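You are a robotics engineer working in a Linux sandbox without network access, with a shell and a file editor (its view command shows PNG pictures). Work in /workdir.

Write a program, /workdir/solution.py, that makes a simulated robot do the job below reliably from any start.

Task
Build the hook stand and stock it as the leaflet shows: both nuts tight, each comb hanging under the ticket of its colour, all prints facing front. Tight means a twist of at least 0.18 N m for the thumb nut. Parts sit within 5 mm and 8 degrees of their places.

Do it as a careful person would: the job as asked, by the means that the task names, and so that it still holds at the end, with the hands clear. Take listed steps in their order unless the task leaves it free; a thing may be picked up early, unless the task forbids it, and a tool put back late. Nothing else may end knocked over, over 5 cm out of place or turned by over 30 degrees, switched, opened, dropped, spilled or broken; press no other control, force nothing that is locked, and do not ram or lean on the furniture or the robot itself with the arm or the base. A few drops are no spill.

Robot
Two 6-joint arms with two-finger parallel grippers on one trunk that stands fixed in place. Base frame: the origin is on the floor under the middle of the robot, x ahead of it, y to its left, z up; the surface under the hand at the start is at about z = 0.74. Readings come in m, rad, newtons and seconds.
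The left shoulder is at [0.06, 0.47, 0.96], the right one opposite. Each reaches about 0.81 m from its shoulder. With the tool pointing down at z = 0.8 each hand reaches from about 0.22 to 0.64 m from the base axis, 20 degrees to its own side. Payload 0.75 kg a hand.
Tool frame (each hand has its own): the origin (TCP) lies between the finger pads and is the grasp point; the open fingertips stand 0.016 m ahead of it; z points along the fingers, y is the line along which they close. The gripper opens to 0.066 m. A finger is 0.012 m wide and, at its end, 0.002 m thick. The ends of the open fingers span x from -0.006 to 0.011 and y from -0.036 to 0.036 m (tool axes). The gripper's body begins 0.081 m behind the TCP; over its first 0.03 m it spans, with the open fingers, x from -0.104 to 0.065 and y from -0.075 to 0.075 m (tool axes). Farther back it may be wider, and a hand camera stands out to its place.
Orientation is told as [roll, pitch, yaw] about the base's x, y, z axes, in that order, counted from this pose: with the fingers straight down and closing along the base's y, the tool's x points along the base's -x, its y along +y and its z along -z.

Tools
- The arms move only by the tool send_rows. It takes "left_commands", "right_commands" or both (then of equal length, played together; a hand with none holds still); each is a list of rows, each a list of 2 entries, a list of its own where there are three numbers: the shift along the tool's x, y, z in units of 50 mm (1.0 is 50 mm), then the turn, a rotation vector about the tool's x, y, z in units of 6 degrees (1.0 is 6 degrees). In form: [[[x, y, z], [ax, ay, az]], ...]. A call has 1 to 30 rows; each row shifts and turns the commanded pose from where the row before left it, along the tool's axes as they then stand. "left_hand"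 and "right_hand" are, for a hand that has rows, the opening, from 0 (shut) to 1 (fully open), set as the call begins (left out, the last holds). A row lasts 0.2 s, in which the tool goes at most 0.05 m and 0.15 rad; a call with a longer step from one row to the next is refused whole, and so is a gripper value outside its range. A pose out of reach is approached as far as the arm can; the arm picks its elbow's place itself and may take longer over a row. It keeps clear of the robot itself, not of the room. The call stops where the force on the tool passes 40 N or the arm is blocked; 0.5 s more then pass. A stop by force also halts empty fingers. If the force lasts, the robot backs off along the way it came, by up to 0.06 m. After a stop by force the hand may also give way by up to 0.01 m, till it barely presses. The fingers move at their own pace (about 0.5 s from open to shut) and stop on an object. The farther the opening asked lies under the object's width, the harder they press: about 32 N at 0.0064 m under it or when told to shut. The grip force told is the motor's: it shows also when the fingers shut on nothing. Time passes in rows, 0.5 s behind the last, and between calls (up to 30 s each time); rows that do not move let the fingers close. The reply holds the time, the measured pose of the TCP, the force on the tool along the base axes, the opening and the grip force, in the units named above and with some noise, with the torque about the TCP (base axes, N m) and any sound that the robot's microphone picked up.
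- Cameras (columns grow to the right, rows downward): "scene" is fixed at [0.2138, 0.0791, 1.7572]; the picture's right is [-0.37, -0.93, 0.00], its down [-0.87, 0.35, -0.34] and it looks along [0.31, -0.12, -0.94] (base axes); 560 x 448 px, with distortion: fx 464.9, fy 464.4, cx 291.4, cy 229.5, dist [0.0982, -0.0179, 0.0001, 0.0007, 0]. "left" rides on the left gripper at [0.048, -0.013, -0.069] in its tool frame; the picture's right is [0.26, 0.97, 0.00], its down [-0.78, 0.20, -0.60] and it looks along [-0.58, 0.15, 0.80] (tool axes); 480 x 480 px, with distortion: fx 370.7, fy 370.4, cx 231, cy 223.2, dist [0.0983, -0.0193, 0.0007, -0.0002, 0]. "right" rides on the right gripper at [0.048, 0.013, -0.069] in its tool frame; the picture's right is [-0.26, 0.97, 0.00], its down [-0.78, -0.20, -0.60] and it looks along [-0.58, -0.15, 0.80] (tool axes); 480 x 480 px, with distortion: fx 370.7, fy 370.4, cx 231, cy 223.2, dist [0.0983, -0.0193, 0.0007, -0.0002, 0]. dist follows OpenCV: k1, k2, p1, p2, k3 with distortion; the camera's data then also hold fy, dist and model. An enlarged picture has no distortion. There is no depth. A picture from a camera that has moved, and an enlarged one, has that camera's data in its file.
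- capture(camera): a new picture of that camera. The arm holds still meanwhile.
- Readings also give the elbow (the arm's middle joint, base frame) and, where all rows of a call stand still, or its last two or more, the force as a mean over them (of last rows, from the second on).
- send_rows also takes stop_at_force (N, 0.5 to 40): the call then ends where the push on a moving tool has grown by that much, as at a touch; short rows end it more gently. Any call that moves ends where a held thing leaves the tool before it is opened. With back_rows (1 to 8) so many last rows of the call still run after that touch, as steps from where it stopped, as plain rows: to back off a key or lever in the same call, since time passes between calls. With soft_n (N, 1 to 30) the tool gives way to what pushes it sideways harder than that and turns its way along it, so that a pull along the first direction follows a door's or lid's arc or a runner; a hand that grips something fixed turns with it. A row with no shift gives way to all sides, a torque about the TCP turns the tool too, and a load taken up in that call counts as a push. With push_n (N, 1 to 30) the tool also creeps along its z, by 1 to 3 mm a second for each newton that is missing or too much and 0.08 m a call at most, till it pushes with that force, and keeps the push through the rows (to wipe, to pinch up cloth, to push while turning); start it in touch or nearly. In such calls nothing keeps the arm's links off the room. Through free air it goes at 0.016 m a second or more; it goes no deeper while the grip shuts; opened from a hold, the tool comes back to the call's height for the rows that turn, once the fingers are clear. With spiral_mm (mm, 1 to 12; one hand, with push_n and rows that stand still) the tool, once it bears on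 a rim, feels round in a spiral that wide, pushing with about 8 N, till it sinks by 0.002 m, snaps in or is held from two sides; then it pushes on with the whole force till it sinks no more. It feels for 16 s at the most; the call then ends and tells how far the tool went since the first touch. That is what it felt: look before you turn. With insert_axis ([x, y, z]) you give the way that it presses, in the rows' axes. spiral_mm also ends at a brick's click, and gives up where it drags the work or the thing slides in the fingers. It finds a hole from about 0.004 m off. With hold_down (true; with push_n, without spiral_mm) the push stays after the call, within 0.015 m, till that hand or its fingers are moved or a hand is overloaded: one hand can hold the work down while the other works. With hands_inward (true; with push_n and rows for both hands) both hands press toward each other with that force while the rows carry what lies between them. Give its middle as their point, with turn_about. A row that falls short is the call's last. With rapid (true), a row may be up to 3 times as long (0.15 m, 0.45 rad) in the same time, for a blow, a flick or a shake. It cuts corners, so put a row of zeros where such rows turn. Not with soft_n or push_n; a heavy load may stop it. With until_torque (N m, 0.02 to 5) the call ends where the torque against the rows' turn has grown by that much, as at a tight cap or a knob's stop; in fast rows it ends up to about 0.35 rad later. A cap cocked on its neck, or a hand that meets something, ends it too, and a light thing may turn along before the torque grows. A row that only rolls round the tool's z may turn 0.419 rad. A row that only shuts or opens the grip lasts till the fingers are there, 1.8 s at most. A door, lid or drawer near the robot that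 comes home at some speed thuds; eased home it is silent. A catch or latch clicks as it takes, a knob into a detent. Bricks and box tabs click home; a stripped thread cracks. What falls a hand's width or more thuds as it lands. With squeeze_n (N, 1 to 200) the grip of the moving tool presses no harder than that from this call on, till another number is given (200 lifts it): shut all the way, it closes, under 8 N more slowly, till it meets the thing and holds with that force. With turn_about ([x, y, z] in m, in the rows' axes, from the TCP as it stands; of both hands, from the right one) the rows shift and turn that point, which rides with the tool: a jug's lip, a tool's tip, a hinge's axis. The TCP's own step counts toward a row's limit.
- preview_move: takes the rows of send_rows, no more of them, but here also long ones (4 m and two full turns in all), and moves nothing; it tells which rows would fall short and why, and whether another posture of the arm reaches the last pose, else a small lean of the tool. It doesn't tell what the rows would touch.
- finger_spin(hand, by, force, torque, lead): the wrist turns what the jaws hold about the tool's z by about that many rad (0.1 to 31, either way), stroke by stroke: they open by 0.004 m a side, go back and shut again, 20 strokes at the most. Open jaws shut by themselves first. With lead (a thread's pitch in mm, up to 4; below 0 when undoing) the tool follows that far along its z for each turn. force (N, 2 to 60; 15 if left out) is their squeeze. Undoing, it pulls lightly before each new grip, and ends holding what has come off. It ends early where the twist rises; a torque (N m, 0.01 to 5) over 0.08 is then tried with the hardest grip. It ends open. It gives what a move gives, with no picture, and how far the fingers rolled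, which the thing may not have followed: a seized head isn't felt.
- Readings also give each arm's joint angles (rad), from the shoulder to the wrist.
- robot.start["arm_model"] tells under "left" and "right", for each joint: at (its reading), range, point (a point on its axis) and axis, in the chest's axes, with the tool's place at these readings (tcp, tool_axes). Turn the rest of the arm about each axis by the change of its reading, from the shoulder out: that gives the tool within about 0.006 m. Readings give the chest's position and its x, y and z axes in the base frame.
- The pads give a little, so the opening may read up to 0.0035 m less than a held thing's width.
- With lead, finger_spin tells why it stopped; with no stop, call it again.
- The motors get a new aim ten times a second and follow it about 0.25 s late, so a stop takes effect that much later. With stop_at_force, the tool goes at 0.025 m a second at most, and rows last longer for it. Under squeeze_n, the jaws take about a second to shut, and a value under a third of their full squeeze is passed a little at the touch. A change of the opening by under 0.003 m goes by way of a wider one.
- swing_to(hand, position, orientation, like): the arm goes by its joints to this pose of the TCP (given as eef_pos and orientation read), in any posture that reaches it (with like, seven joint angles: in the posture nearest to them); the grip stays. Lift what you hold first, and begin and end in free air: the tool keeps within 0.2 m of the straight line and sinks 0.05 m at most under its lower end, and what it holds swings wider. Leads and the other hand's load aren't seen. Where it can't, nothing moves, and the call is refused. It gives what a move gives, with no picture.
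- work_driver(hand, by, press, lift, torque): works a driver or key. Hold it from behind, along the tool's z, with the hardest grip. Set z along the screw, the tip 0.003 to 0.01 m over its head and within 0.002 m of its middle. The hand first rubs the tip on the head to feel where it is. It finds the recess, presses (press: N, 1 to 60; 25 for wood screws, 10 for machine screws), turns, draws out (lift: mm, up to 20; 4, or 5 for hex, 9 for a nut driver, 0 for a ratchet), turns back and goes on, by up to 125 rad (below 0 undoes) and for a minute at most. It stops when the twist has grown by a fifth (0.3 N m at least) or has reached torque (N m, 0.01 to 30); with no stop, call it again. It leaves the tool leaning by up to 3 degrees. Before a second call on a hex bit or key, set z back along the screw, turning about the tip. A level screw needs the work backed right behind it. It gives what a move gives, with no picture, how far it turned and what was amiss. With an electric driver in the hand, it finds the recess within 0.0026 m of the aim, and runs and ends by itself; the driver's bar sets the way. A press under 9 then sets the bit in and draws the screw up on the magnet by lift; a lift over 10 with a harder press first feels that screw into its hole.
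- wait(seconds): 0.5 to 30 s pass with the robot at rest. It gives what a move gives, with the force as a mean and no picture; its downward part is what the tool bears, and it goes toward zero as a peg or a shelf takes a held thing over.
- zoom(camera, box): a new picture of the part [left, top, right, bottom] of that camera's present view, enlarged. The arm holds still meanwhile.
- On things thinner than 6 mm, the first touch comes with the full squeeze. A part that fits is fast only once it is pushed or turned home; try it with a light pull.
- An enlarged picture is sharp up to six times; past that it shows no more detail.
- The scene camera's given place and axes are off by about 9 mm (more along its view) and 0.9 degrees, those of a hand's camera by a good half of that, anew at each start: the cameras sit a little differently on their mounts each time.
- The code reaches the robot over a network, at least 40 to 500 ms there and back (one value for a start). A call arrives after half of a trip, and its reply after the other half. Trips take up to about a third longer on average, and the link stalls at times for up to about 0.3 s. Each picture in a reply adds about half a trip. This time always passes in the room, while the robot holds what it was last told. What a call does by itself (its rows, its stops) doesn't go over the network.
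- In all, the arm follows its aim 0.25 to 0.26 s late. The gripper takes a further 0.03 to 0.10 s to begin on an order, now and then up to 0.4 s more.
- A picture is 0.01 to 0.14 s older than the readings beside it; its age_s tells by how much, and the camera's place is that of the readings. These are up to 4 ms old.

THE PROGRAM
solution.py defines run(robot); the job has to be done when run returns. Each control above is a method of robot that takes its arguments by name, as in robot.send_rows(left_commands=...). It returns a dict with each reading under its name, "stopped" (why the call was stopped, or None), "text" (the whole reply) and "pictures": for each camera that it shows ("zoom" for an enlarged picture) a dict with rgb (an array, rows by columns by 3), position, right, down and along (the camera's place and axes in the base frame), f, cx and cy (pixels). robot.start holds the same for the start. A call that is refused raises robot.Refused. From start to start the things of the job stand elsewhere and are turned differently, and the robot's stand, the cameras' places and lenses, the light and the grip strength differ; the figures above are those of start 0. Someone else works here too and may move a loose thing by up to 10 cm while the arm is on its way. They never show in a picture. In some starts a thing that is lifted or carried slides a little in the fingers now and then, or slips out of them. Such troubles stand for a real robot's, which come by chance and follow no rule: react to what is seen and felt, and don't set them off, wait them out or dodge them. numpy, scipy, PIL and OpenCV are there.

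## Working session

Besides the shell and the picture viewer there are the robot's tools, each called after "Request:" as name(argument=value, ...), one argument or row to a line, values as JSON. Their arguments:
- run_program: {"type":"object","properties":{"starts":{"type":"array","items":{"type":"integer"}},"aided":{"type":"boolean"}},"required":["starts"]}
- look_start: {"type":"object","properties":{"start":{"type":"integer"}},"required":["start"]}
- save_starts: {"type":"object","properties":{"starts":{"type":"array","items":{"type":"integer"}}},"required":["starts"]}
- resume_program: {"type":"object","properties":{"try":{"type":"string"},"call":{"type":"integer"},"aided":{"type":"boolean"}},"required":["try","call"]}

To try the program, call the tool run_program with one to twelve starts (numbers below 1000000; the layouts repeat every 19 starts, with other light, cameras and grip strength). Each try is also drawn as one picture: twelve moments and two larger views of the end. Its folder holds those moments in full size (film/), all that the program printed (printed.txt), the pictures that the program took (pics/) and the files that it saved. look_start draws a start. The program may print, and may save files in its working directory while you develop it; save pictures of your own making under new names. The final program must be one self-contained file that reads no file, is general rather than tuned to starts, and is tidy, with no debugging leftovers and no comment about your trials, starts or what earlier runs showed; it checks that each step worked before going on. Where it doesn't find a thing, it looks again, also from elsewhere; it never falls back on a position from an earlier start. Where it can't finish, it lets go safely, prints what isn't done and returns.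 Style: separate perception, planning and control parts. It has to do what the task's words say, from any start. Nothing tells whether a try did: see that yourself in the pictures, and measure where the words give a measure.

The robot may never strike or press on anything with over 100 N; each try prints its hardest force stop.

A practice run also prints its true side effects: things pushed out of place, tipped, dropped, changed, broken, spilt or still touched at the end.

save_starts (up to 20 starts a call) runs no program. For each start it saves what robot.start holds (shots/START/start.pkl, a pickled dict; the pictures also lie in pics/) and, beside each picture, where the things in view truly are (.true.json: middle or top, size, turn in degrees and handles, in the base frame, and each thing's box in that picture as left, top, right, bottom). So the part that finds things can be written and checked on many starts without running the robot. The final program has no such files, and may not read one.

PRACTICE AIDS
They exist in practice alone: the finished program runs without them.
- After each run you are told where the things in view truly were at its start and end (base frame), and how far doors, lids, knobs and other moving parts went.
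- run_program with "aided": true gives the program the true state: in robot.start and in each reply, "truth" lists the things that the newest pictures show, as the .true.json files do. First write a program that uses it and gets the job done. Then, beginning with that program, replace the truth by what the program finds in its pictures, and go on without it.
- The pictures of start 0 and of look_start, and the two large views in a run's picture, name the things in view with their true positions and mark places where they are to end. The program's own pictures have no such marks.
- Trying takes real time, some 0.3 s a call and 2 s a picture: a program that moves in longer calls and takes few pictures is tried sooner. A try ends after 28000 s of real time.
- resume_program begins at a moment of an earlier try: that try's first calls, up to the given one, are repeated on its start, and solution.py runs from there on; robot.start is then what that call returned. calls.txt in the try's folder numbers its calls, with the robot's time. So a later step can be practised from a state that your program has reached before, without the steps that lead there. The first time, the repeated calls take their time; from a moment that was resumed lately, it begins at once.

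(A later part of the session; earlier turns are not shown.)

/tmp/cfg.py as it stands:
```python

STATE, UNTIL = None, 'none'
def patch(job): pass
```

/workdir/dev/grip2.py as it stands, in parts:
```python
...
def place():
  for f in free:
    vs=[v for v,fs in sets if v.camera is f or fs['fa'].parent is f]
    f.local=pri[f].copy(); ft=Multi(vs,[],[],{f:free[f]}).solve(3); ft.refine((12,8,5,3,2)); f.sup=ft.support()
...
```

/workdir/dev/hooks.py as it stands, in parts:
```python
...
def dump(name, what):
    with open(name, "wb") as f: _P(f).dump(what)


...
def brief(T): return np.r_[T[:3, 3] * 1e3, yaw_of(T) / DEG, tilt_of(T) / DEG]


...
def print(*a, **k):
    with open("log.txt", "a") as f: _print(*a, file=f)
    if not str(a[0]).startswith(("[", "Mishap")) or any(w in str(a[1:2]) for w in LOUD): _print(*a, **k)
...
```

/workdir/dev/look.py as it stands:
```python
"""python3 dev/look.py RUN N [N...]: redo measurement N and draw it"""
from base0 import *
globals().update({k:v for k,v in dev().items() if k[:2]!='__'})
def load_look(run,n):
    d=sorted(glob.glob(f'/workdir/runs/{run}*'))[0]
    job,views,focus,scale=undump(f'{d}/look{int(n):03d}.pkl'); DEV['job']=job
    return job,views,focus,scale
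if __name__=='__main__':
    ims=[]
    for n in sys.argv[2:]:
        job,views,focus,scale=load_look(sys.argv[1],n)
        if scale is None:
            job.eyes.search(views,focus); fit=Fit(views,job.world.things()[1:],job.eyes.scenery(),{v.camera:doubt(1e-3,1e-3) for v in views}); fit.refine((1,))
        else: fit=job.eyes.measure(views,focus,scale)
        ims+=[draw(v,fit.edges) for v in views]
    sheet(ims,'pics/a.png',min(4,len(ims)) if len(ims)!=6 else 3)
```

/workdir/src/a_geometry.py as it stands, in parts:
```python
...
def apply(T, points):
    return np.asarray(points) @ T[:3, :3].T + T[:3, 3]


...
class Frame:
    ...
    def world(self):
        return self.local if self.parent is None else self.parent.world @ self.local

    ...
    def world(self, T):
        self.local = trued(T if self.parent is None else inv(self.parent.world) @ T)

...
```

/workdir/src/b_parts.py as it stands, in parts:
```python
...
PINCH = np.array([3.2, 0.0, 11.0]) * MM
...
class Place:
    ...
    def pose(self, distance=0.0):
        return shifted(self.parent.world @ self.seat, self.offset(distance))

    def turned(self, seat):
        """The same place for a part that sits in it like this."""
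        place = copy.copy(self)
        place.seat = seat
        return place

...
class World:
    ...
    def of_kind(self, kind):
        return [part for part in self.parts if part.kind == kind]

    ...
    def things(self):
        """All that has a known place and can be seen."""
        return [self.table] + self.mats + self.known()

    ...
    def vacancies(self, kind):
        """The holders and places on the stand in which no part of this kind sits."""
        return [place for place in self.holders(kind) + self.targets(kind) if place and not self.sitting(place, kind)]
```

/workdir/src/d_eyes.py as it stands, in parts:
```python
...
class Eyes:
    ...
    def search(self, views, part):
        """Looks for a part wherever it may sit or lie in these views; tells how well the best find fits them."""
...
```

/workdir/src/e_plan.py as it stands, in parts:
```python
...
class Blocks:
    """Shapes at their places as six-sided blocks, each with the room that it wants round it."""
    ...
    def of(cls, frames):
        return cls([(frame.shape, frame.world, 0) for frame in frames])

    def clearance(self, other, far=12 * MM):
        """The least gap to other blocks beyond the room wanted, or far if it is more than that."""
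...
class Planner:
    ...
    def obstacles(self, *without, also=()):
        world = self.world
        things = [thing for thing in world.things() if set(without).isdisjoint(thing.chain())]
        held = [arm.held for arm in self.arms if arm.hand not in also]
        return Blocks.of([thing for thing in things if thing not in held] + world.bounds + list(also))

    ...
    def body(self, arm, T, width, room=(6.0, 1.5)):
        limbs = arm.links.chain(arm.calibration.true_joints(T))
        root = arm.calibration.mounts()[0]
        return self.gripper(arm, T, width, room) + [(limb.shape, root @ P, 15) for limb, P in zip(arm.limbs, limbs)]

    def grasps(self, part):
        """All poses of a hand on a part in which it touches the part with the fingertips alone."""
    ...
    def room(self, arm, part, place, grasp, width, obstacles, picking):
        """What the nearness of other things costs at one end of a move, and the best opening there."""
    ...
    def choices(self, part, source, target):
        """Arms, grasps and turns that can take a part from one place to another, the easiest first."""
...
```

```bash
cd /workdir && cat > dev/t_route2.py <<'E'
from look import *
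for run in sys.argv[1].split(','):
    job,views,t,_=load_look('029_start'+run,900); w,e,P=job.world,job.eyes,job.planner
    p=[h for h in w.of_kind('hook') if not (h.place and h.place.depth)][0]
    e.search(views[3:],p); print(run,brief(p.world),p.world[:3,:3])
    dump(f'/workdir/runs/029_start{run}/look910.pkl',(job,[],t,None))
    ob=P.obstacles(p); src=p.place.turned(p.local); G=P.grasps(p)
    hold=w.vacancies('hook')[0]
    for c,arm,i,pl in P.choices(p,src,hold):
        g=G.poses[i]
        def who(T,wd):
            out=[]
            for k,it in enumerate(P.body(arm,T,wd)):
                for th in w.things()+w.bounds:
                    if th is not p and Blocks([it]).clearance(Blocks.of([th]))<0: out.append((k,th.name,round(Blocks([it]).clearance(Blocks.of([th]))*1e3)))
            return out
        print(arm.side,round(c,2),apply(g,PINCH)*1e3,g[:3,2],g[:3,0],'pick',np.round(P.room(arm,p,src,g,G.widths[i],ob,True)[0],1),who(p.world@g,G.widths[i]+.01),'place',np.round(P.room(arm,p,pl,g,G.widths[i],ob,False)[0],1),who(pl.pose()@g,G.widths[i]+.01))
E
python3 dev/t_route2.py 3,15 | cut -c1-260
```

```text
[0 0s 6r]  search1 hook 0.74 [ 465.96 -290.09  756.39  -29.64  103.35] 6.1s
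3 [ 465.96 -290.09  756.39  -29.64  103.35] [[ 0.93  0.04  0.36]
 [-0.34 -0.26  0.9 ]
 [ 0.13 -0.96 -0.23]]
right 0.87 [ 0.  0. -2.] [ 0.    0.94 -0.34] [ 0.   -0.34 -0.94] pick inf [(1, 'bar', -1)] place inf [(0, 'right mat', -13), (0, 'hook', -20)]
right 1.02 [ 0.  0. -2.] [ 0.    0.94 -0.34] [-0.    0.34  0.94] pick 1.1 [] place inf [(0, 'table', -33), (0, 'right mat', -39), (0, 'hook', -26), (0, 'hook', -19), (4, 'hook', -1)]
right 1.04 [ 0. -8. -4.] [ 0.    0.94 -0.34] [ 0.   -0.34 -0.94] pick 0.4 [] place inf [(0, 'right mat', -13), (0, 'hook', -21), (0, 'hook', -1)]
right 1.12 [ 0.  8. -4.] [ 0.    0.94 -0.34] [ 0.   -0.34 -0.94] pick inf [(1, 'table', -1), (1, 'bar', -5)] place inf [(0, 'right mat', -13), (0, 'hook', -2), (0, 'hook', -16), (0, 'hook', 0)]
right 1.18 [ 0.  0. -2.] [ 0.    0.98 -0.17] [ 0.   -0.17 -0.98] pick 0.9 [] place inf [(0, 'table', -10), (0, 'right mat', -20), (0, 'hook', -29), (0, 'hook', -25), (1, 'hook', -1), (4, 'right mat', -17), (4, 'hook', -18)]
right 1.23 [ 0. -8. -4.] [ 0.    0.94 -0.34] [-0.    0.34  0.94] pick 0.3 [] place inf [(0, 'table', -35), (0, 'right mat', -41), (0, 'hook', -27), (0, 'hook', -19), (4, 'hook', -3)]
right 1.27 [ 0.  8. -4.] [ 0.    0.94 -0.34] [-0.    0.34  0.94] pick inf [(2, 'table', -2), (2, 'bar', -1)] place inf [(0, 'table', -35), (0, 'right mat', -41), (0, 'hook', -2), (0, 'hook', -26), (0, 'hook', -19), (4, 'hook', -3)]
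right 1.43 [ 0.  8. -4.] [ 0.    0.98 -0.17] [ 0.   -0.17 -0.98] pick inf [(1, 'table', -1)] place inf [(0, 'table', -12), (0, 'right mat', -22), (0, 'hook', -3), (0, 'hook', -25), (0, 'hook', -27), (1, 'hook', -2), (4, 'right mat', -19), (4, 'hook', -25)]
right 1.44 [ 0.  0. -2.] [ 0.    0.98 -0.17] [-0.    0.17  0.98] pick 0.5 [] place inf [(0, 'table', -55), (0, 'right mat', -37), (0, 'hook', -33), (0, 'hook', -30), (2, 'hook', -3), (4, 'right mat', -21), (4, 'hook', -18)]
right 1.46 [ 0. -8. -4.] [ 0.    0.98 -0.17] [ 0.   -0.17 -0.98] pick 0.4 [] place inf [(0, 'table', -12), (0, 'right mat', -22), (0, 'hook', -35), (0, 'hook', -22), (4, 'right mat', -14), (4, 'hook', -11)]
right 1.71 [ 0. -8. -4.] [ 0.    0.98 -0.17] [-0.    0.17  0.98] pick 0.3 [] place inf [(0, 'table', -57), (0, 'right mat', -35), (0, 'hook', -37), (0, 'hook', -22), (2, 'hook', -3), (4, 'right mat', -13), (4, 'hook', -10)]
right 1.71 [ 0.  8. -4.] [ 0.    0.98 -0.17] [-0.    0.17  0.98] pick inf [(2, 'table', -1)] place inf [(0, 'table', -57), (0, 'right mat', -35), (0, 'hook', -3), (0, 'hook', -34), (0, 'hook', -33), (2, 'hook', -8), (4, 'right mat', -24), (4, 'hook', -25)]
right 1.78 [ 0.  0. -2.] [ 0.    0.87 -0.5 ] [-0.    0.5   0.87] pick inf [(2, 'bar', -2)] place inf [(0, 'table', -10), (0, 'right mat', -39), (0, 'hook', -19), (0, 'hook', -31)]
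right 1.82 [ 0. -8. -4.] [ 0.    0.87 -0.5 ] [-0.    0.5   0.87] pick 0.6 [] place inf [(0, 'table', -12), (0, 'right mat', -39), (0, 'hook', -12), (0, 'hook', -37)]
right 2.04 [ 0.  8. -4.] [ 0.    0.87 -0.5 ] [-0.    0.5   0.87] pick inf [(2, 'table', -2), (2, 'bar', -6)] place inf [(0, 'table', -12), (0, 'right mat', -39), (0, 'hook', -25), (0, 'hook', -23)]
right 2.04 [ 0.  0. -2.] [ 0.    0.87 -0.5 ] [ 0.   -0.5  -0.87] pick inf [(0, 'base', -11), (1, 'bar', -5)] place inf [(0, 'right mat', -13), (0, 'hook', -16)]
right 2.05 [ 0. -8. -4.] [ 0.    0.87 -0.5 ] [ 0.   -0.5  -0.87] pick inf [(0, 'base', -8)] place inf [(0, 'right mat', -13), (0, 'hook', -16)]
right 2.29 [ 0.  8. -4.] [ 0.    0.87 -0.5 ] [ 0.   -0.5  -0.87] pick inf [(0, 'table', -6), (0, 'base', -15), (1, 'table', -1), (1, 'bar', -10)] place inf [(0, 'right mat', -13), (0, 'hook', -16)]
right 2.5 [ 0.  0. -2.] [ 0.  1. -0.] [ 0. -0. -1.] pick 0.4 [] place inf [(0, 'table', -25), (0, 'right mat', -34), (0, 'hook', -33), (0, 'hook', -30), (1, 'hook', -4), (4, 'table', -8), (4, 'right mat', -18), (4, 'hook', -15)]
right 2.75 [ 0.  0. -2.] [ 0.  1. -0.] [-0.  0.  1.] pick 0.7 [] place inf [(0, 'table', -41), (0, 'right mat', -41), (0, 'hook', -29), (0, 'hook', -30), (2, 'hook', -4), (4, 'table', -13), (4, 'right mat', -19), (4, 'hook', -15)]
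right 2.76 [ 0.  8. -4.] [ 0.  1. -0.] [ 0. -0. -1.] pick inf [(1, 'table', 0)] place inf [(0, 'table', -27), (0, 'right mat', -39), (0, 'hook', -1), (0, 'hook', -31), (0, 'hook', -38), (1, 'hook', -12), (4, 'table', -10), (4, 'right mat', -26), (4, 'hook', -2
right 2.84 [ 0. -8. -4.] [ 0.  1. -0.] [ 0. -0. -1.] pick 0.3 [] place inf [(0, 'table', -27), (0, 'right mat', -36), (0, 'hook', -37), (0, 'hook', -22), (1, 'hook', -7), (4, 'table', -10), (4, 'right mat', -16), (4, 'hook', -8)]
right 3.02 [ 0.  8. -4.] [ 0.  1. -0.] [-0.  0.  1.] pick inf [(1, 'right mat', -1), (2, 'table', -1)] place inf [(0, 'table', -39), (0, 'right mat', -43), (0, 'hook', -1), (0, 'hook', -21), (0, 'hook', -32), (2, 'hook', -12), (4, 'table', -15), (4, 'right mat
right 3.1 [ 0. -8. -4.] [ 0.  1. -0.] [-0.  0.  1.] pick 0.5 [] place inf [(0, 'table', -39), (0, 'right mat', -43), (0, 'hook', -37), (0, 'hook', -22), (2, 'hook', -8), (4, 'table', -15), (4, 'right mat', -19), (4, 'hook', -8)]
[0 0s 12r]  search2 hook 0.75 [ 455.18 -499.24  753.78   50.68   87.19] 3.6s
15 [ 455.18 -499.24  753.78   50.68   87.19] [[ 0.62 -0.03  0.78]
 [ 0.78  0.04 -0.62]
 [-0.02  1.    0.05]]
right 0.54 [ 0.  0. -2.] [ 0.   -0.87 -0.5 ] [ 0.    0.5  -0.87] pick inf [(0, 'keep out', -9)] place inf [(0, 'right mat', -13), (0, 'hook', -16)]
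right 0.59 [ 0.  0. -2.] [ 0.   -0.77 -0.64] [ 0.    0.64 -0.77] pick inf [(0, 'keep out', -17)] place inf [(0, 'right mat', -4), (0, 'hook', -8)]
right 0.74 [ 0.  8. -4.] [ 0.   -0.77 -0.64] [ 0.    0.64 -0.77] pick inf [(0, 'keep out', -15)] place inf [(0, 'right mat', -6), (0, 'hook', -9)]
right 0.76 [ 0. -8. -4.] [ 0.   -0.87 -0.5 ] [ 0.    0.5  -0.87] pick inf [(0, 'keep out', -8), (1, 'table', -3), (2, 'table', -2)] place inf [(0, 'right mat', -13), (0, 'hook', -16)]
right 0.78 [ 0.  8. -4.] [ 0.   -0.87 -0.5 ] [ 0.    0.5  -0.87] pick inf [(0, 'keep out', -7)] place inf [(0, 'right mat', -13), (0, 'hook', -16)]
right 0.85 [ 0. -8. -4.] [ 0.   -0.77 -0.64] [ 0.    0.64 -0.77] pick inf [(0, 'keep out', -16), (1, 'table', -3), (2, 'table', -2)] place inf [(0, 'right mat', -6), (0, 'hook', -9)]
right 0.9 [ 0.  0. -2.] [ 0.   -0.87 -0.5 ] [ 0.   -0.5   0.87] pick 1.0 [] place inf [(0, 'table', -10), (0, 'right mat', -39), (0, 'hook', -31), (0, 'hook', -19)]
right 0.97 [ 0.  0. -2.] [ 0.   -0.77 -0.64] [ 0.   -0.64  0.77] pick inf [] place inf [(0, 'right mat', -30), (0, 'hook', -30), (0, 'hook', -9)]
right 1.09 [ 0.  0. -2.] [ 0.   -0.94 -0.34] [ 0.    0.34 -0.94] pick inf [] place inf [(0, 'right mat', -13), (0, 'hook', -16)]
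right 1.12 [ 0.  8. -4.] [ 0.   -0.87 -0.5 ] [ 0.   -0.5   0.87] pick 0.8 [] place inf [(0, 'table', -12), (0, 'right mat', -39), (0, 'hook', -37), (0, 'hook', -12)]
right 1.14 [ 0. -8. -4.] [ 0.   -0.87 -0.5 ] [ 0.   -0.5   0.87] pick inf [(1, 'table', -3), (2, 'table', -3)] place inf [(0, 'table', -12), (0, 'right mat', -39), (0, 'hook', -23), (0, 'hook', -25)]
right 1.16 [ 0.  8. -4.] [ 0.   -0.77 -0.64] [ 0.   -0.64  0.77] pick inf [] place inf [(0, 'right mat', -32), (0, 'hook', -35), (0, 'hook', -4)]
right 1.22 [ 0. -8. -4.] [ 0.   -0.77 -0.64] [ 0.   -0.64  0.77] pick inf [(1, 'table', -3), (2, 'table', -4)] place inf [(0, 'right mat', -32), (0, 'hook', -34), (0, 'hook', -16)]
right 1.27 [ 0. -8. -4.] [ 0.   -0.94 -0.34] [ 0.    0.34 -0.94] pick inf [(1, 'table', -2), (1, 'right mat', -1), (2, 'table', -2)] place inf [(0, 'right mat', -13), (0, 'hook', 0), (0, 'hook', -15), (0, 'hook', -2)]
right 1.31 [ 0.  0. -2.] [ 0.   -0.94 -0.34] [ 0.   -0.34  0.94] pick 1.6 [] place inf [(0, 'table', -33), (0, 'right mat', -39), (0, 'hook', -19), (0, 'hook', -26), (4, 'hook', -3)]
right 1.42 [ 0.  8. -4.] [ 0.   -0.94 -0.34] [ 0.    0.34 -0.94] pick 1.0 [] place inf [(0, 'right mat', -13), (0, 'hook', -1), (0, 'hook', -21)]
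right 1.5 [ 0. -8. -4.] [ 0.   -0.94 -0.34] [ 0.   -0.34  0.94] pick inf [(1, 'table', -2), (2, 'table', -3), (2, 'right mat', -2)] place inf [(0, 'table', -35), (0, 'right mat', -41), (0, 'hook', -19), (0, 'hook', -26), (0, 'hook', -2), (4, 'hook', -5)]
right 1.61 [ 0.  8. -4.] [ 0.   -0.64 -0.77] [ 0.   -0.77  0.64] pick inf [(0, 'keep out', -5)] place inf [(0, 'right mat', -7), (0, 'hook', -20)]
right 1.64 [ 0.  8. -4.] [ 0.   -0.94 -0.34] [ 0.   -0.34  0.94] pick 1.0 [] place inf [(0, 'table', -35), (0, 'right mat', -41), (0, 'hook', -19), (0, 'hook', -27), (4, 'hook', -1)]
right 1.65 [ 0.  0. -2.] [ 0.   -0.64 -0.77] [ 0.   -0.77  0.64] pick inf [(0, 'keep out', -7), (4, 'keep out', -8)] place inf [(0, 'right mat', -5), (0, 'hook', -18)]
right 1.87 [ 0.  8. -4.] [ 0.   -0.64 -0.77] [ 0.    0.77 -0.64] pick inf [(0, 'keep out', -19), (4, 'keep out', -4)] place inf [(0, 'hook', -2)]
right 1.95 [ 0.  0. -2.] [ 0.   -0.64 -0.77] [ 0.    0.77 -0.64] pick inf [(0, 'keep out', -21), (4, 'keep out', -12)] place inf [(0, 'hook', 0)]
right 1.99 [ 0. -8. -4.] [ 0.   -0.64 -0.77] [ 0.   -0.77  0.64] pick inf [(0, 'keep out', -8), (1, 'table', -3), (2, 'table', -4), (4, 'keep out', -16)] place inf [(0, 'right mat', -7), (0, 'hook', -13), (0, 'hook', -3)]
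right 2.31 [ 0. -8. -4.] [ 0.   -0.64 -0.77] [ 0.    0.77 -0.64] pick inf [(0, 'keep out', -20), (1, 'table', -3), (2, 'table', -2), (4, 'keep out', -20)] place inf [(0, 'hook', -2)]
right 2.58 [ 0.  0. -2.] [ 0.   -0.98 -0.17] [ 0.    0.17 -0.98] pick inf [(1, 'right mat', -1)] place inf [(0, 'table', -10), (0, 'right mat', -20), (0, 'hook', -25), (0, 'hook', -29), (2, 'hook', -1), (4, 'right mat', -15), (4, 'hook', -19)]
right 2.72 [ 0. -8. -4.] [ 0.   -0.98 -0.17] [ 0.    0.17 -0.98] pick inf [(1, 'table', -2), (1, 'right mat', -5), (2, 'table', -1)] place inf [(0, 'table', -12), (0, 'right mat', -22), (0, 'hook', -27), (0, 'hook', -25), (0, 'hook', -3), (2, 'hook', -2), (4, 
right 2.79 [ 0.  0. -2.] [ 0.   -0.98 -0.17] [ 0.   -0.17  0.98] pick inf [(2, 'right mat', -1)] place inf [(0, 'table', -55), (0, 'right mat', -37), (0, 'hook', -30), (0, 'hook', -33), (1, 'hook', -3), (4, 'right mat', -19), (4, 'hook', -21)]
right 2.94 [ 0. -8. -4.] [ 0.   -0.98 -0.17] [ 0.   -0.17  0.98] pick inf [(1, 'table', -1), (2, 'table', -2), (2, 'right mat', -5)] place inf [(0, 'table', -57), (0, 'right mat', -35), (0, 'hook', -33), (0, 'hook', -34), (0, 'hook', -3), (1, 'hook', -8), (4, 
right 3.04 [ 0.  8. -4.] [ 0.   -0.98 -0.17] [ 0.    0.17 -0.98] pick 1.2 [] place inf [(0, 'table', -12), (0, 'right mat', -22), (0, 'hook', -22), (0, 'hook', -35), (4, 'right mat', -12), (4, 'hook', -13)]
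right 3.27 [ 0.  8. -4.] [ 0.   -0.98 -0.17] [ 0.   -0.17  0.98] pick 1.2 [] place inf [(0, 'table', -57), (0, 'right mat', -35), (0, 'hook', -22), (0, 'hook', -37), (1, 'hook', -3), (4, 'right mat', -13), (4, 'bar', -2), (4, 'hook', -14)]
```

```bash
cd /workdir && wc -l src/*.py dev/hooks.py && cat mk.sh build.sh && cat exp/go.py && cat dev/hooks.py
```

```text
   266 src/a_geometry.py
   375 src/b_parts.py
   462 src/c_vision.py
   261 src/d_eyes.py
   466 src/e_plan.py
   289 src/f_arm.py
   322 src/g_skills.py
   213 src/h_job.py
   221 dev/hooks.py
  2875 total
#!/bin/bash
# mk.sh STATE(run:call or -) UNTIL [exp file]
cd /workdir
if [ "$1" = "-" ]; then S=None; else S="'/workdir/runs/${1%:*}/state$(printf %04d ${1#*:}).pkl'"; fi
printf "\nSTATE, UNTIL = $S, '$2'\ndef patch(job): pass\n" > /tmp/cfg.py
./build.sh /tmp/cfg.py exp/go.py $3
#!/bin/bash
cd /workdir
if [ -z "$1" ]; then cat src/*.py > solution.py; else cat src/*.py dev/hooks.py "$@" > solution.py; fi
python3 -c "import ast;ast.parse(open('solution.py').read())"


def run(robot):
    job = begin(robot, STATE)
    patch(job)
    advance = Job.advance

    def stepping(self):
        if self.surveyed and not self.uncalibrated and not (self.move and self.move.arm.held):
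            kind = next(self.open_places(), ['end'])[0]
            if kind == UNTIL and (kind != 'upright' or self.hands.near(self.world.base.world, self.planner.base_goal())): raise Halt()
        more = advance(self)
        checkpoint()
        return more
    Job.advance = stepping
    try:
        job.work()
        job.leave()
    except Halt:
        pass
    except Exception as t:
        print("FAILED", repr(t), [f"{f.name}:{f.lineno}" for f in traceback.extract_tb(t.__traceback__) if f.name not in ("_", "<lambda>")][-5:])
    print("real", round(time.time() - DEV["t0"]), "cpu", round(time.process_time()))


# ---------------------------------------------------------------- development only
import pickle, time, io, os, traceback
np.set_printoptions(precision=1, suppress=True, linewidth=220)
U = np.array([1e3, 1e3, 1e3, 57.3, 57.3, 57.3])
DEV = dict(calls=0, looks=0, truth={}, t=0.0, t0=time.time(), job=None, save=True)


class _P(pickle.Pickler):
    def persistent_id(self, o):
        if isinstance(o, type) and globals().get(o.__name__) is o and o.__module__ == Frame.__module__: return ("class", o.__name__)
        if isinstance(o, Shape):
            for k, v in SHAPES.items():
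                if v is o: return ("shape", k)
        if isinstance(o, Spy): return ("robot", 0)
        if o is DEV["job"].mishaps: return ("dict", 1)
        if isinstance(o, np.ndarray) and o.ndim == 3 and o.shape[0] > 300 and o.shape[1] > 300 and o.dtype == np.float32:
            return ("image", DEV.setdefault("images", {}).get(id(o)))
        if o is DEV["job"].planner.grasp_sets: return ("dict", 0)


def dump(name, what):
    with open(name, "wb") as f: _P(f).dump(what)


def undump(name, robot=None):
    class _U(pickle.Unpickler):
        def persistent_load(self, p):
            k, v = p
            if k == "image":
                import glob
                files = sorted((f for f in glob.glob(os.path.dirname(name) + "/pics/*.png") if "/000_" not in f), key=lambda f: int(os.path.basename(f).split("_")[0]))
                first = min(int(m.split("_")[0]) for m in [os.path.basename(f) for f in files]) if files else 0
                calls = open(os.path.dirname(name) + "/calls.txt").read().splitlines() if os.path.exists(os.path.dirname(name) + "/calls.txt") else []
                import re
                log = open(os.path.dirname(name) + "/log.txt").read(); c0 = int(re.match(r"\[(\d+)", log).group(1))
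                if c0 > 10 and any(l.split()[0] == str(c0) and l.split()[-1] in ("zoom", "capture") for l in calls): files = files[1:]
                f = v and int(v.split("_")[0]) < len(files) and files[int(v.split("_")[0])]
                if not f or not os.path.exists(f): return None
                return cv2.GaussianBlur(cv2.imread(f)[..., ::-1].astype(np.float32), (0, 0), 0.8)
            return {"class": lambda: globals()[v], "shape": lambda: SHAPES[v], "robot": lambda: robot, "dict": dict}[k]()
    return _U(open(name, "rb")).load()


class Spy:
    Refused = None
    def __init__(self, robot):
        self.robot, self.start, self.Refused = robot, robot.start, robot.Refused
        self.note(robot.start)
    def note(self, r):
        DEV["t"] = r.get("time_s", DEV["t"])
        if r.get("truth"):
            DEV["truth"] = r["truth"]; things = r["truth"]["things"] if isinstance(r["truth"], dict) else r["truth"]
            old = DEV.setdefault("old", [])
            for t in things:
                if "centre" not in t: continue
                same = [o for o in old if o["name"] == t["name"]]
                d = [np.linalg.norm(np.subtract(o["centre"], t["centre"])) for o in same]
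                if d and min(d) < 0.0016: continue
                if d and min(d) < 0.02: old.remove(same[int(np.argmin(d))])
                if DEV["calls"] > DEV.get("first", 0): say("  truth", t["name"], np.array(t["centre"]) * 1e3, t.get("yaw"), t.get("tilt"), f"moved {min(d) * 1e3:.0f}" if d else "")
                old.append(t)
    def __getattr__(self, name):
        def call(**kw):
            r = getattr(self.robot, name)(**kw)
            DEV["calls"] += 1; self.note(r)
            if r.get("pictures"):
                DEV["pics"] = DEV.get("pics", -1) + 1
                DEV["last_pic"] = f"{DEV['pics']:03d}_{next(iter(r['pictures']))}.png"
            if r.get("stopped") and "torque grew" not in r["stopped"]: say("STOPPED", name, r["stopped"])
            for line in r["text"].splitlines():
                if "sound" in line.lower() or "heard" in line.lower() or "microphone" in line.lower(): say("SOUND", line)
            if name in ("finger_spin",) or "push_n" in kw: say(name, {k: v for k, v in kw.items() if "commands" not in k}, "|".join(l for l in r["text"].splitlines() if not l.startswith(("left_", "right_", "chest", "time_s"))))
            return r
        return call


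def say(*a):
    print(f"[{DEV['calls']} {DEV['t']:.0f}s {time.time() - DEV['t0']:.0f}r]", *a, flush=True)


def wrap_(cls, name):
    def deco(f):
        old = getattr(cls, name)
        setattr(cls, name, lambda self, *a, **k: f(old, self, *a, **k))
    return deco


def brief(T): return np.r_[T[:3, 3] * 1e3, yaw_of(T) / DEG, tilt_of(T) / DEG]


@wrap_(Eyes, "take")
def _(old, self, arm, reply):
    v = old(self, arm, reply); v.name = DEV.get("last_pic"); DEV.setdefault("images", {})[id(v.image)] = v.name
    return v


@wrap_(Eyes, "measure")
def _(old, self, views, focus=(), scale=1.0):
    DEV["looks"] += 1; n = DEV["looks"]; t = time.process_time()
    if DEV["save"]: dump(f"look{n:03d}.pkl", (DEV["job"], views, focus, scale))
    frames = [a.hand for a in self.arms] + [p for p in dict.fromkeys([*focus, self.world.base]) if p.parent]
    before = [f.local for f in frames]
    fit = old(self, views, focus, scale); DEV["fit"] = fit
    moves = [f"{f.name} {twist_between(b, f.local) * U}" for f, b in zip(frames, before) if np.abs(b - f.local).max() > 2e-4]
    say(f" look{n} x{scale}", " ".join(f"{getattr(v, 'name', '')[:-4]}:{fit.support(view=v):.2f}/{fit.count(view=v)}" for v in views),
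        "|", " ".join(f"{p.name}:{fit.seen[p]:.2f}/{fit.count(p)}" for p in focus), "|", "; ".join(moves), f"{time.process_time() - t:.1f}s")
    return fit


@wrap_(Eyes, "search")
def _(old, self, views, part):
    t = time.process_time(); DEV["looks"] += 1
    if DEV["save"]: dump(f"look{DEV['looks']:03d}.pkl", (DEV["job"], views, part, None))
    r = old(self, views, part); say(f" search{DEV['looks']}", part.name, round(r, 2), r and brief(part.world), f"{time.process_time() - t:.1f}s"); return r


@wrap_(Hands, "carry")
def _(old, self, m):
    H, P = m.part.world @ m.grasp, m.place.pose() @ m.grasp
    say("CARRY", m.part.name, m.arm.side, f"cost {m.cost:.2f} width {m.width * 1e3:.0f} open {np.array(m.openings) * 1e3} from", brief(m.part.world), "to", brief(m.place.pose()),
        "depth", round(m.place.depth * 1e3), "z", H[:3, 2] * 10, P[:3, 2] * 10, "xz", H[2, 0].round(1), f"strain {m.arm.strain(H):.2f} {m.arm.strain(P):.2f}")
    old(self, m)
    say(" done; misfit", np.array(m.place.misfit(m.part)) * [1e3, 57.3], m.part.seated)


@wrap_(Arm, "step_to")
def _(old, self, T, point=PINCH, *a):
    old(self, T, point, *a); p = self.held; place = DEV.get("place")
    extra = f"s {place.progress(p) * 1e3:.1f} off {Hands.offsets(p, place).ravel() * 1e3}" if p and place and p.kind != "base" else ""
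    say("   step err", (apply(self.hand.world, point) - apply(T, point)) * 1e3, f"{gap_between(T, self.hand.world)[1] / DEG:.1f}d", "lag", self.lag * 1e3, "F", np.array(self.reply[self.side + "_ft_force"]), extra)


@wrap_(Arm, "roll")
def _(old, self, goal, *a, **k):
    j = self.joints[5]; r = old(self, goal, *a, **k); say(f"  roll {j:.2f} -> {self.joints[5]:.2f} of {goal:.2f}", k, r, self.reply[self.side + "_wrist_torque"][2]); return r


@wrap_(Arm, "set_width")
def _(old, self, w, **k):
    old(self, w, **k); say(f"  width {w * 1e3:.1f} -> {self.width * 1e3:.1f} force {self.reply[self.side + '_gripper_force']}")


for _n in ("insert", "set_down"):
    @wrap_(Hands, _n)
    def _(old, self, arm, part, place):
        DEV["place"] = place; return old(self, arm, part, place)


@wrap_(Hands, "watch")
def _(old, self, arm, part, place, *a):
    old(self, arm, part, place, *a)
    say(f"  watch: s {place.progress(part) * 1e3:.1f} off", self.offsets(part, place).ravel() * 1e3, f"turn {place.misfit(part)[1] / DEG:.1f}", "spread", DEV["fit"].spread(part, place.parent, part.tips[0]) * U * 10)


for _n in ("path", "lookout", "route"):
    @wrap_(Planner, _n)
    def _(old, self, *a, _n=_n, **k):
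        t = time.process_time(); r = old(self, *a, **k); t = time.process_time() - t
        if _n == "path": say("  path", a[0].side, r and len(r), f"{t:.1f}s")
        if _n == "lookout": say("  lookout", r is not None and (r @ a[0].camera.local)[:3, 3] * 1e3 - a[2].pose()[:3, 3] * 1e3, f"{t:.1f}s")
        if _n == "route": say(" route", a[0].name, r and round(r.cost, 2), f"{t:.1f}s")
        return r


def checkpoint(tag=""):
    dump(f"state{DEV['calls']:04d}.pkl", DEV["job"]); say("CHECKPOINT", DEV["calls"], tag)


def begin(robot, state=None):
    spy = Spy(robot)
    if state:
        DEV["job"] = job = undump(state, spy); DEV["calls"] = DEV["first"] = int(state[-8:-4])
        if not hasattr(job, "surveyed"):
            job.__dict__.update(move=None, doubted=set(), in_a_row=0, surveyed=True, uncalibrated=[], inspected=False)
            job.planner.failed = []
            for a in job.arms: a.dock = a.opening = None
            for p in job.world.parts: p.seated = bool(p.place and p.place.depth and p.parent is not job.world.table)
        job.mishaps = Trouble, robot.Refused
    else:
        DEV["job"] = job = Job(spy)
    return job


@wrap_(Job, "note")
def _(old, self, m):
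    say("TROUBLE", repr(m), [f"{f.name}:{f.lineno}" for f in traceback.extract_tb(m.__traceback__) if f.name not in ("_", "<lambda>")][-4:])
    DEV["troubles"] = DEV.get("troubles", 0) + 1
    old(self, m)
    if DEV["troubles"] > DEV.get("most", 99): raise Halt()


class Halt(Exception): pass


@wrap_(Eyes, "absent")
def _(old, self, views, part):
    r = old(self, views, part)
    if r: say("  absent", part.name)
    return r


_steer = steer
def steer(aims):
    r = _steer(aims)
    say("   steer", *[f"{a.side[0]} off {twist_between(a.hand.world, T)[[0, 1, 2, 5]] * U[[0, 1, 2, 5]]} F {np.array(a.reply[a.side + '_ft_force'])} w {a.width * 1e3:.0f}" for a, T in aims.items()])
    return r


@wrap_(Hands, "slide")
def _(old, self, moves, way):
    say("SLIDE", brief(way[0]), "to", brief(way[-1]), [(m.arm.side, np.round(apply(m.grasp, PINCH) * 1e3).tolist(), m.grasp[:3, 2].round(1).tolist()) for m in moves])
    old(self, moves, way); say(" slid to", brief(self.world.base.world))


_print = print
def print(*a, **k):
    with open("log.txt", "a") as f: _print(*a, file=f)
    if not str(a[0]).startswith(("[", "Mishap")) or any(w in str(a[1:2]) for w in LOUD): _print(*a, **k)
LOUD = ("SOUND", "TROUBLE")
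```

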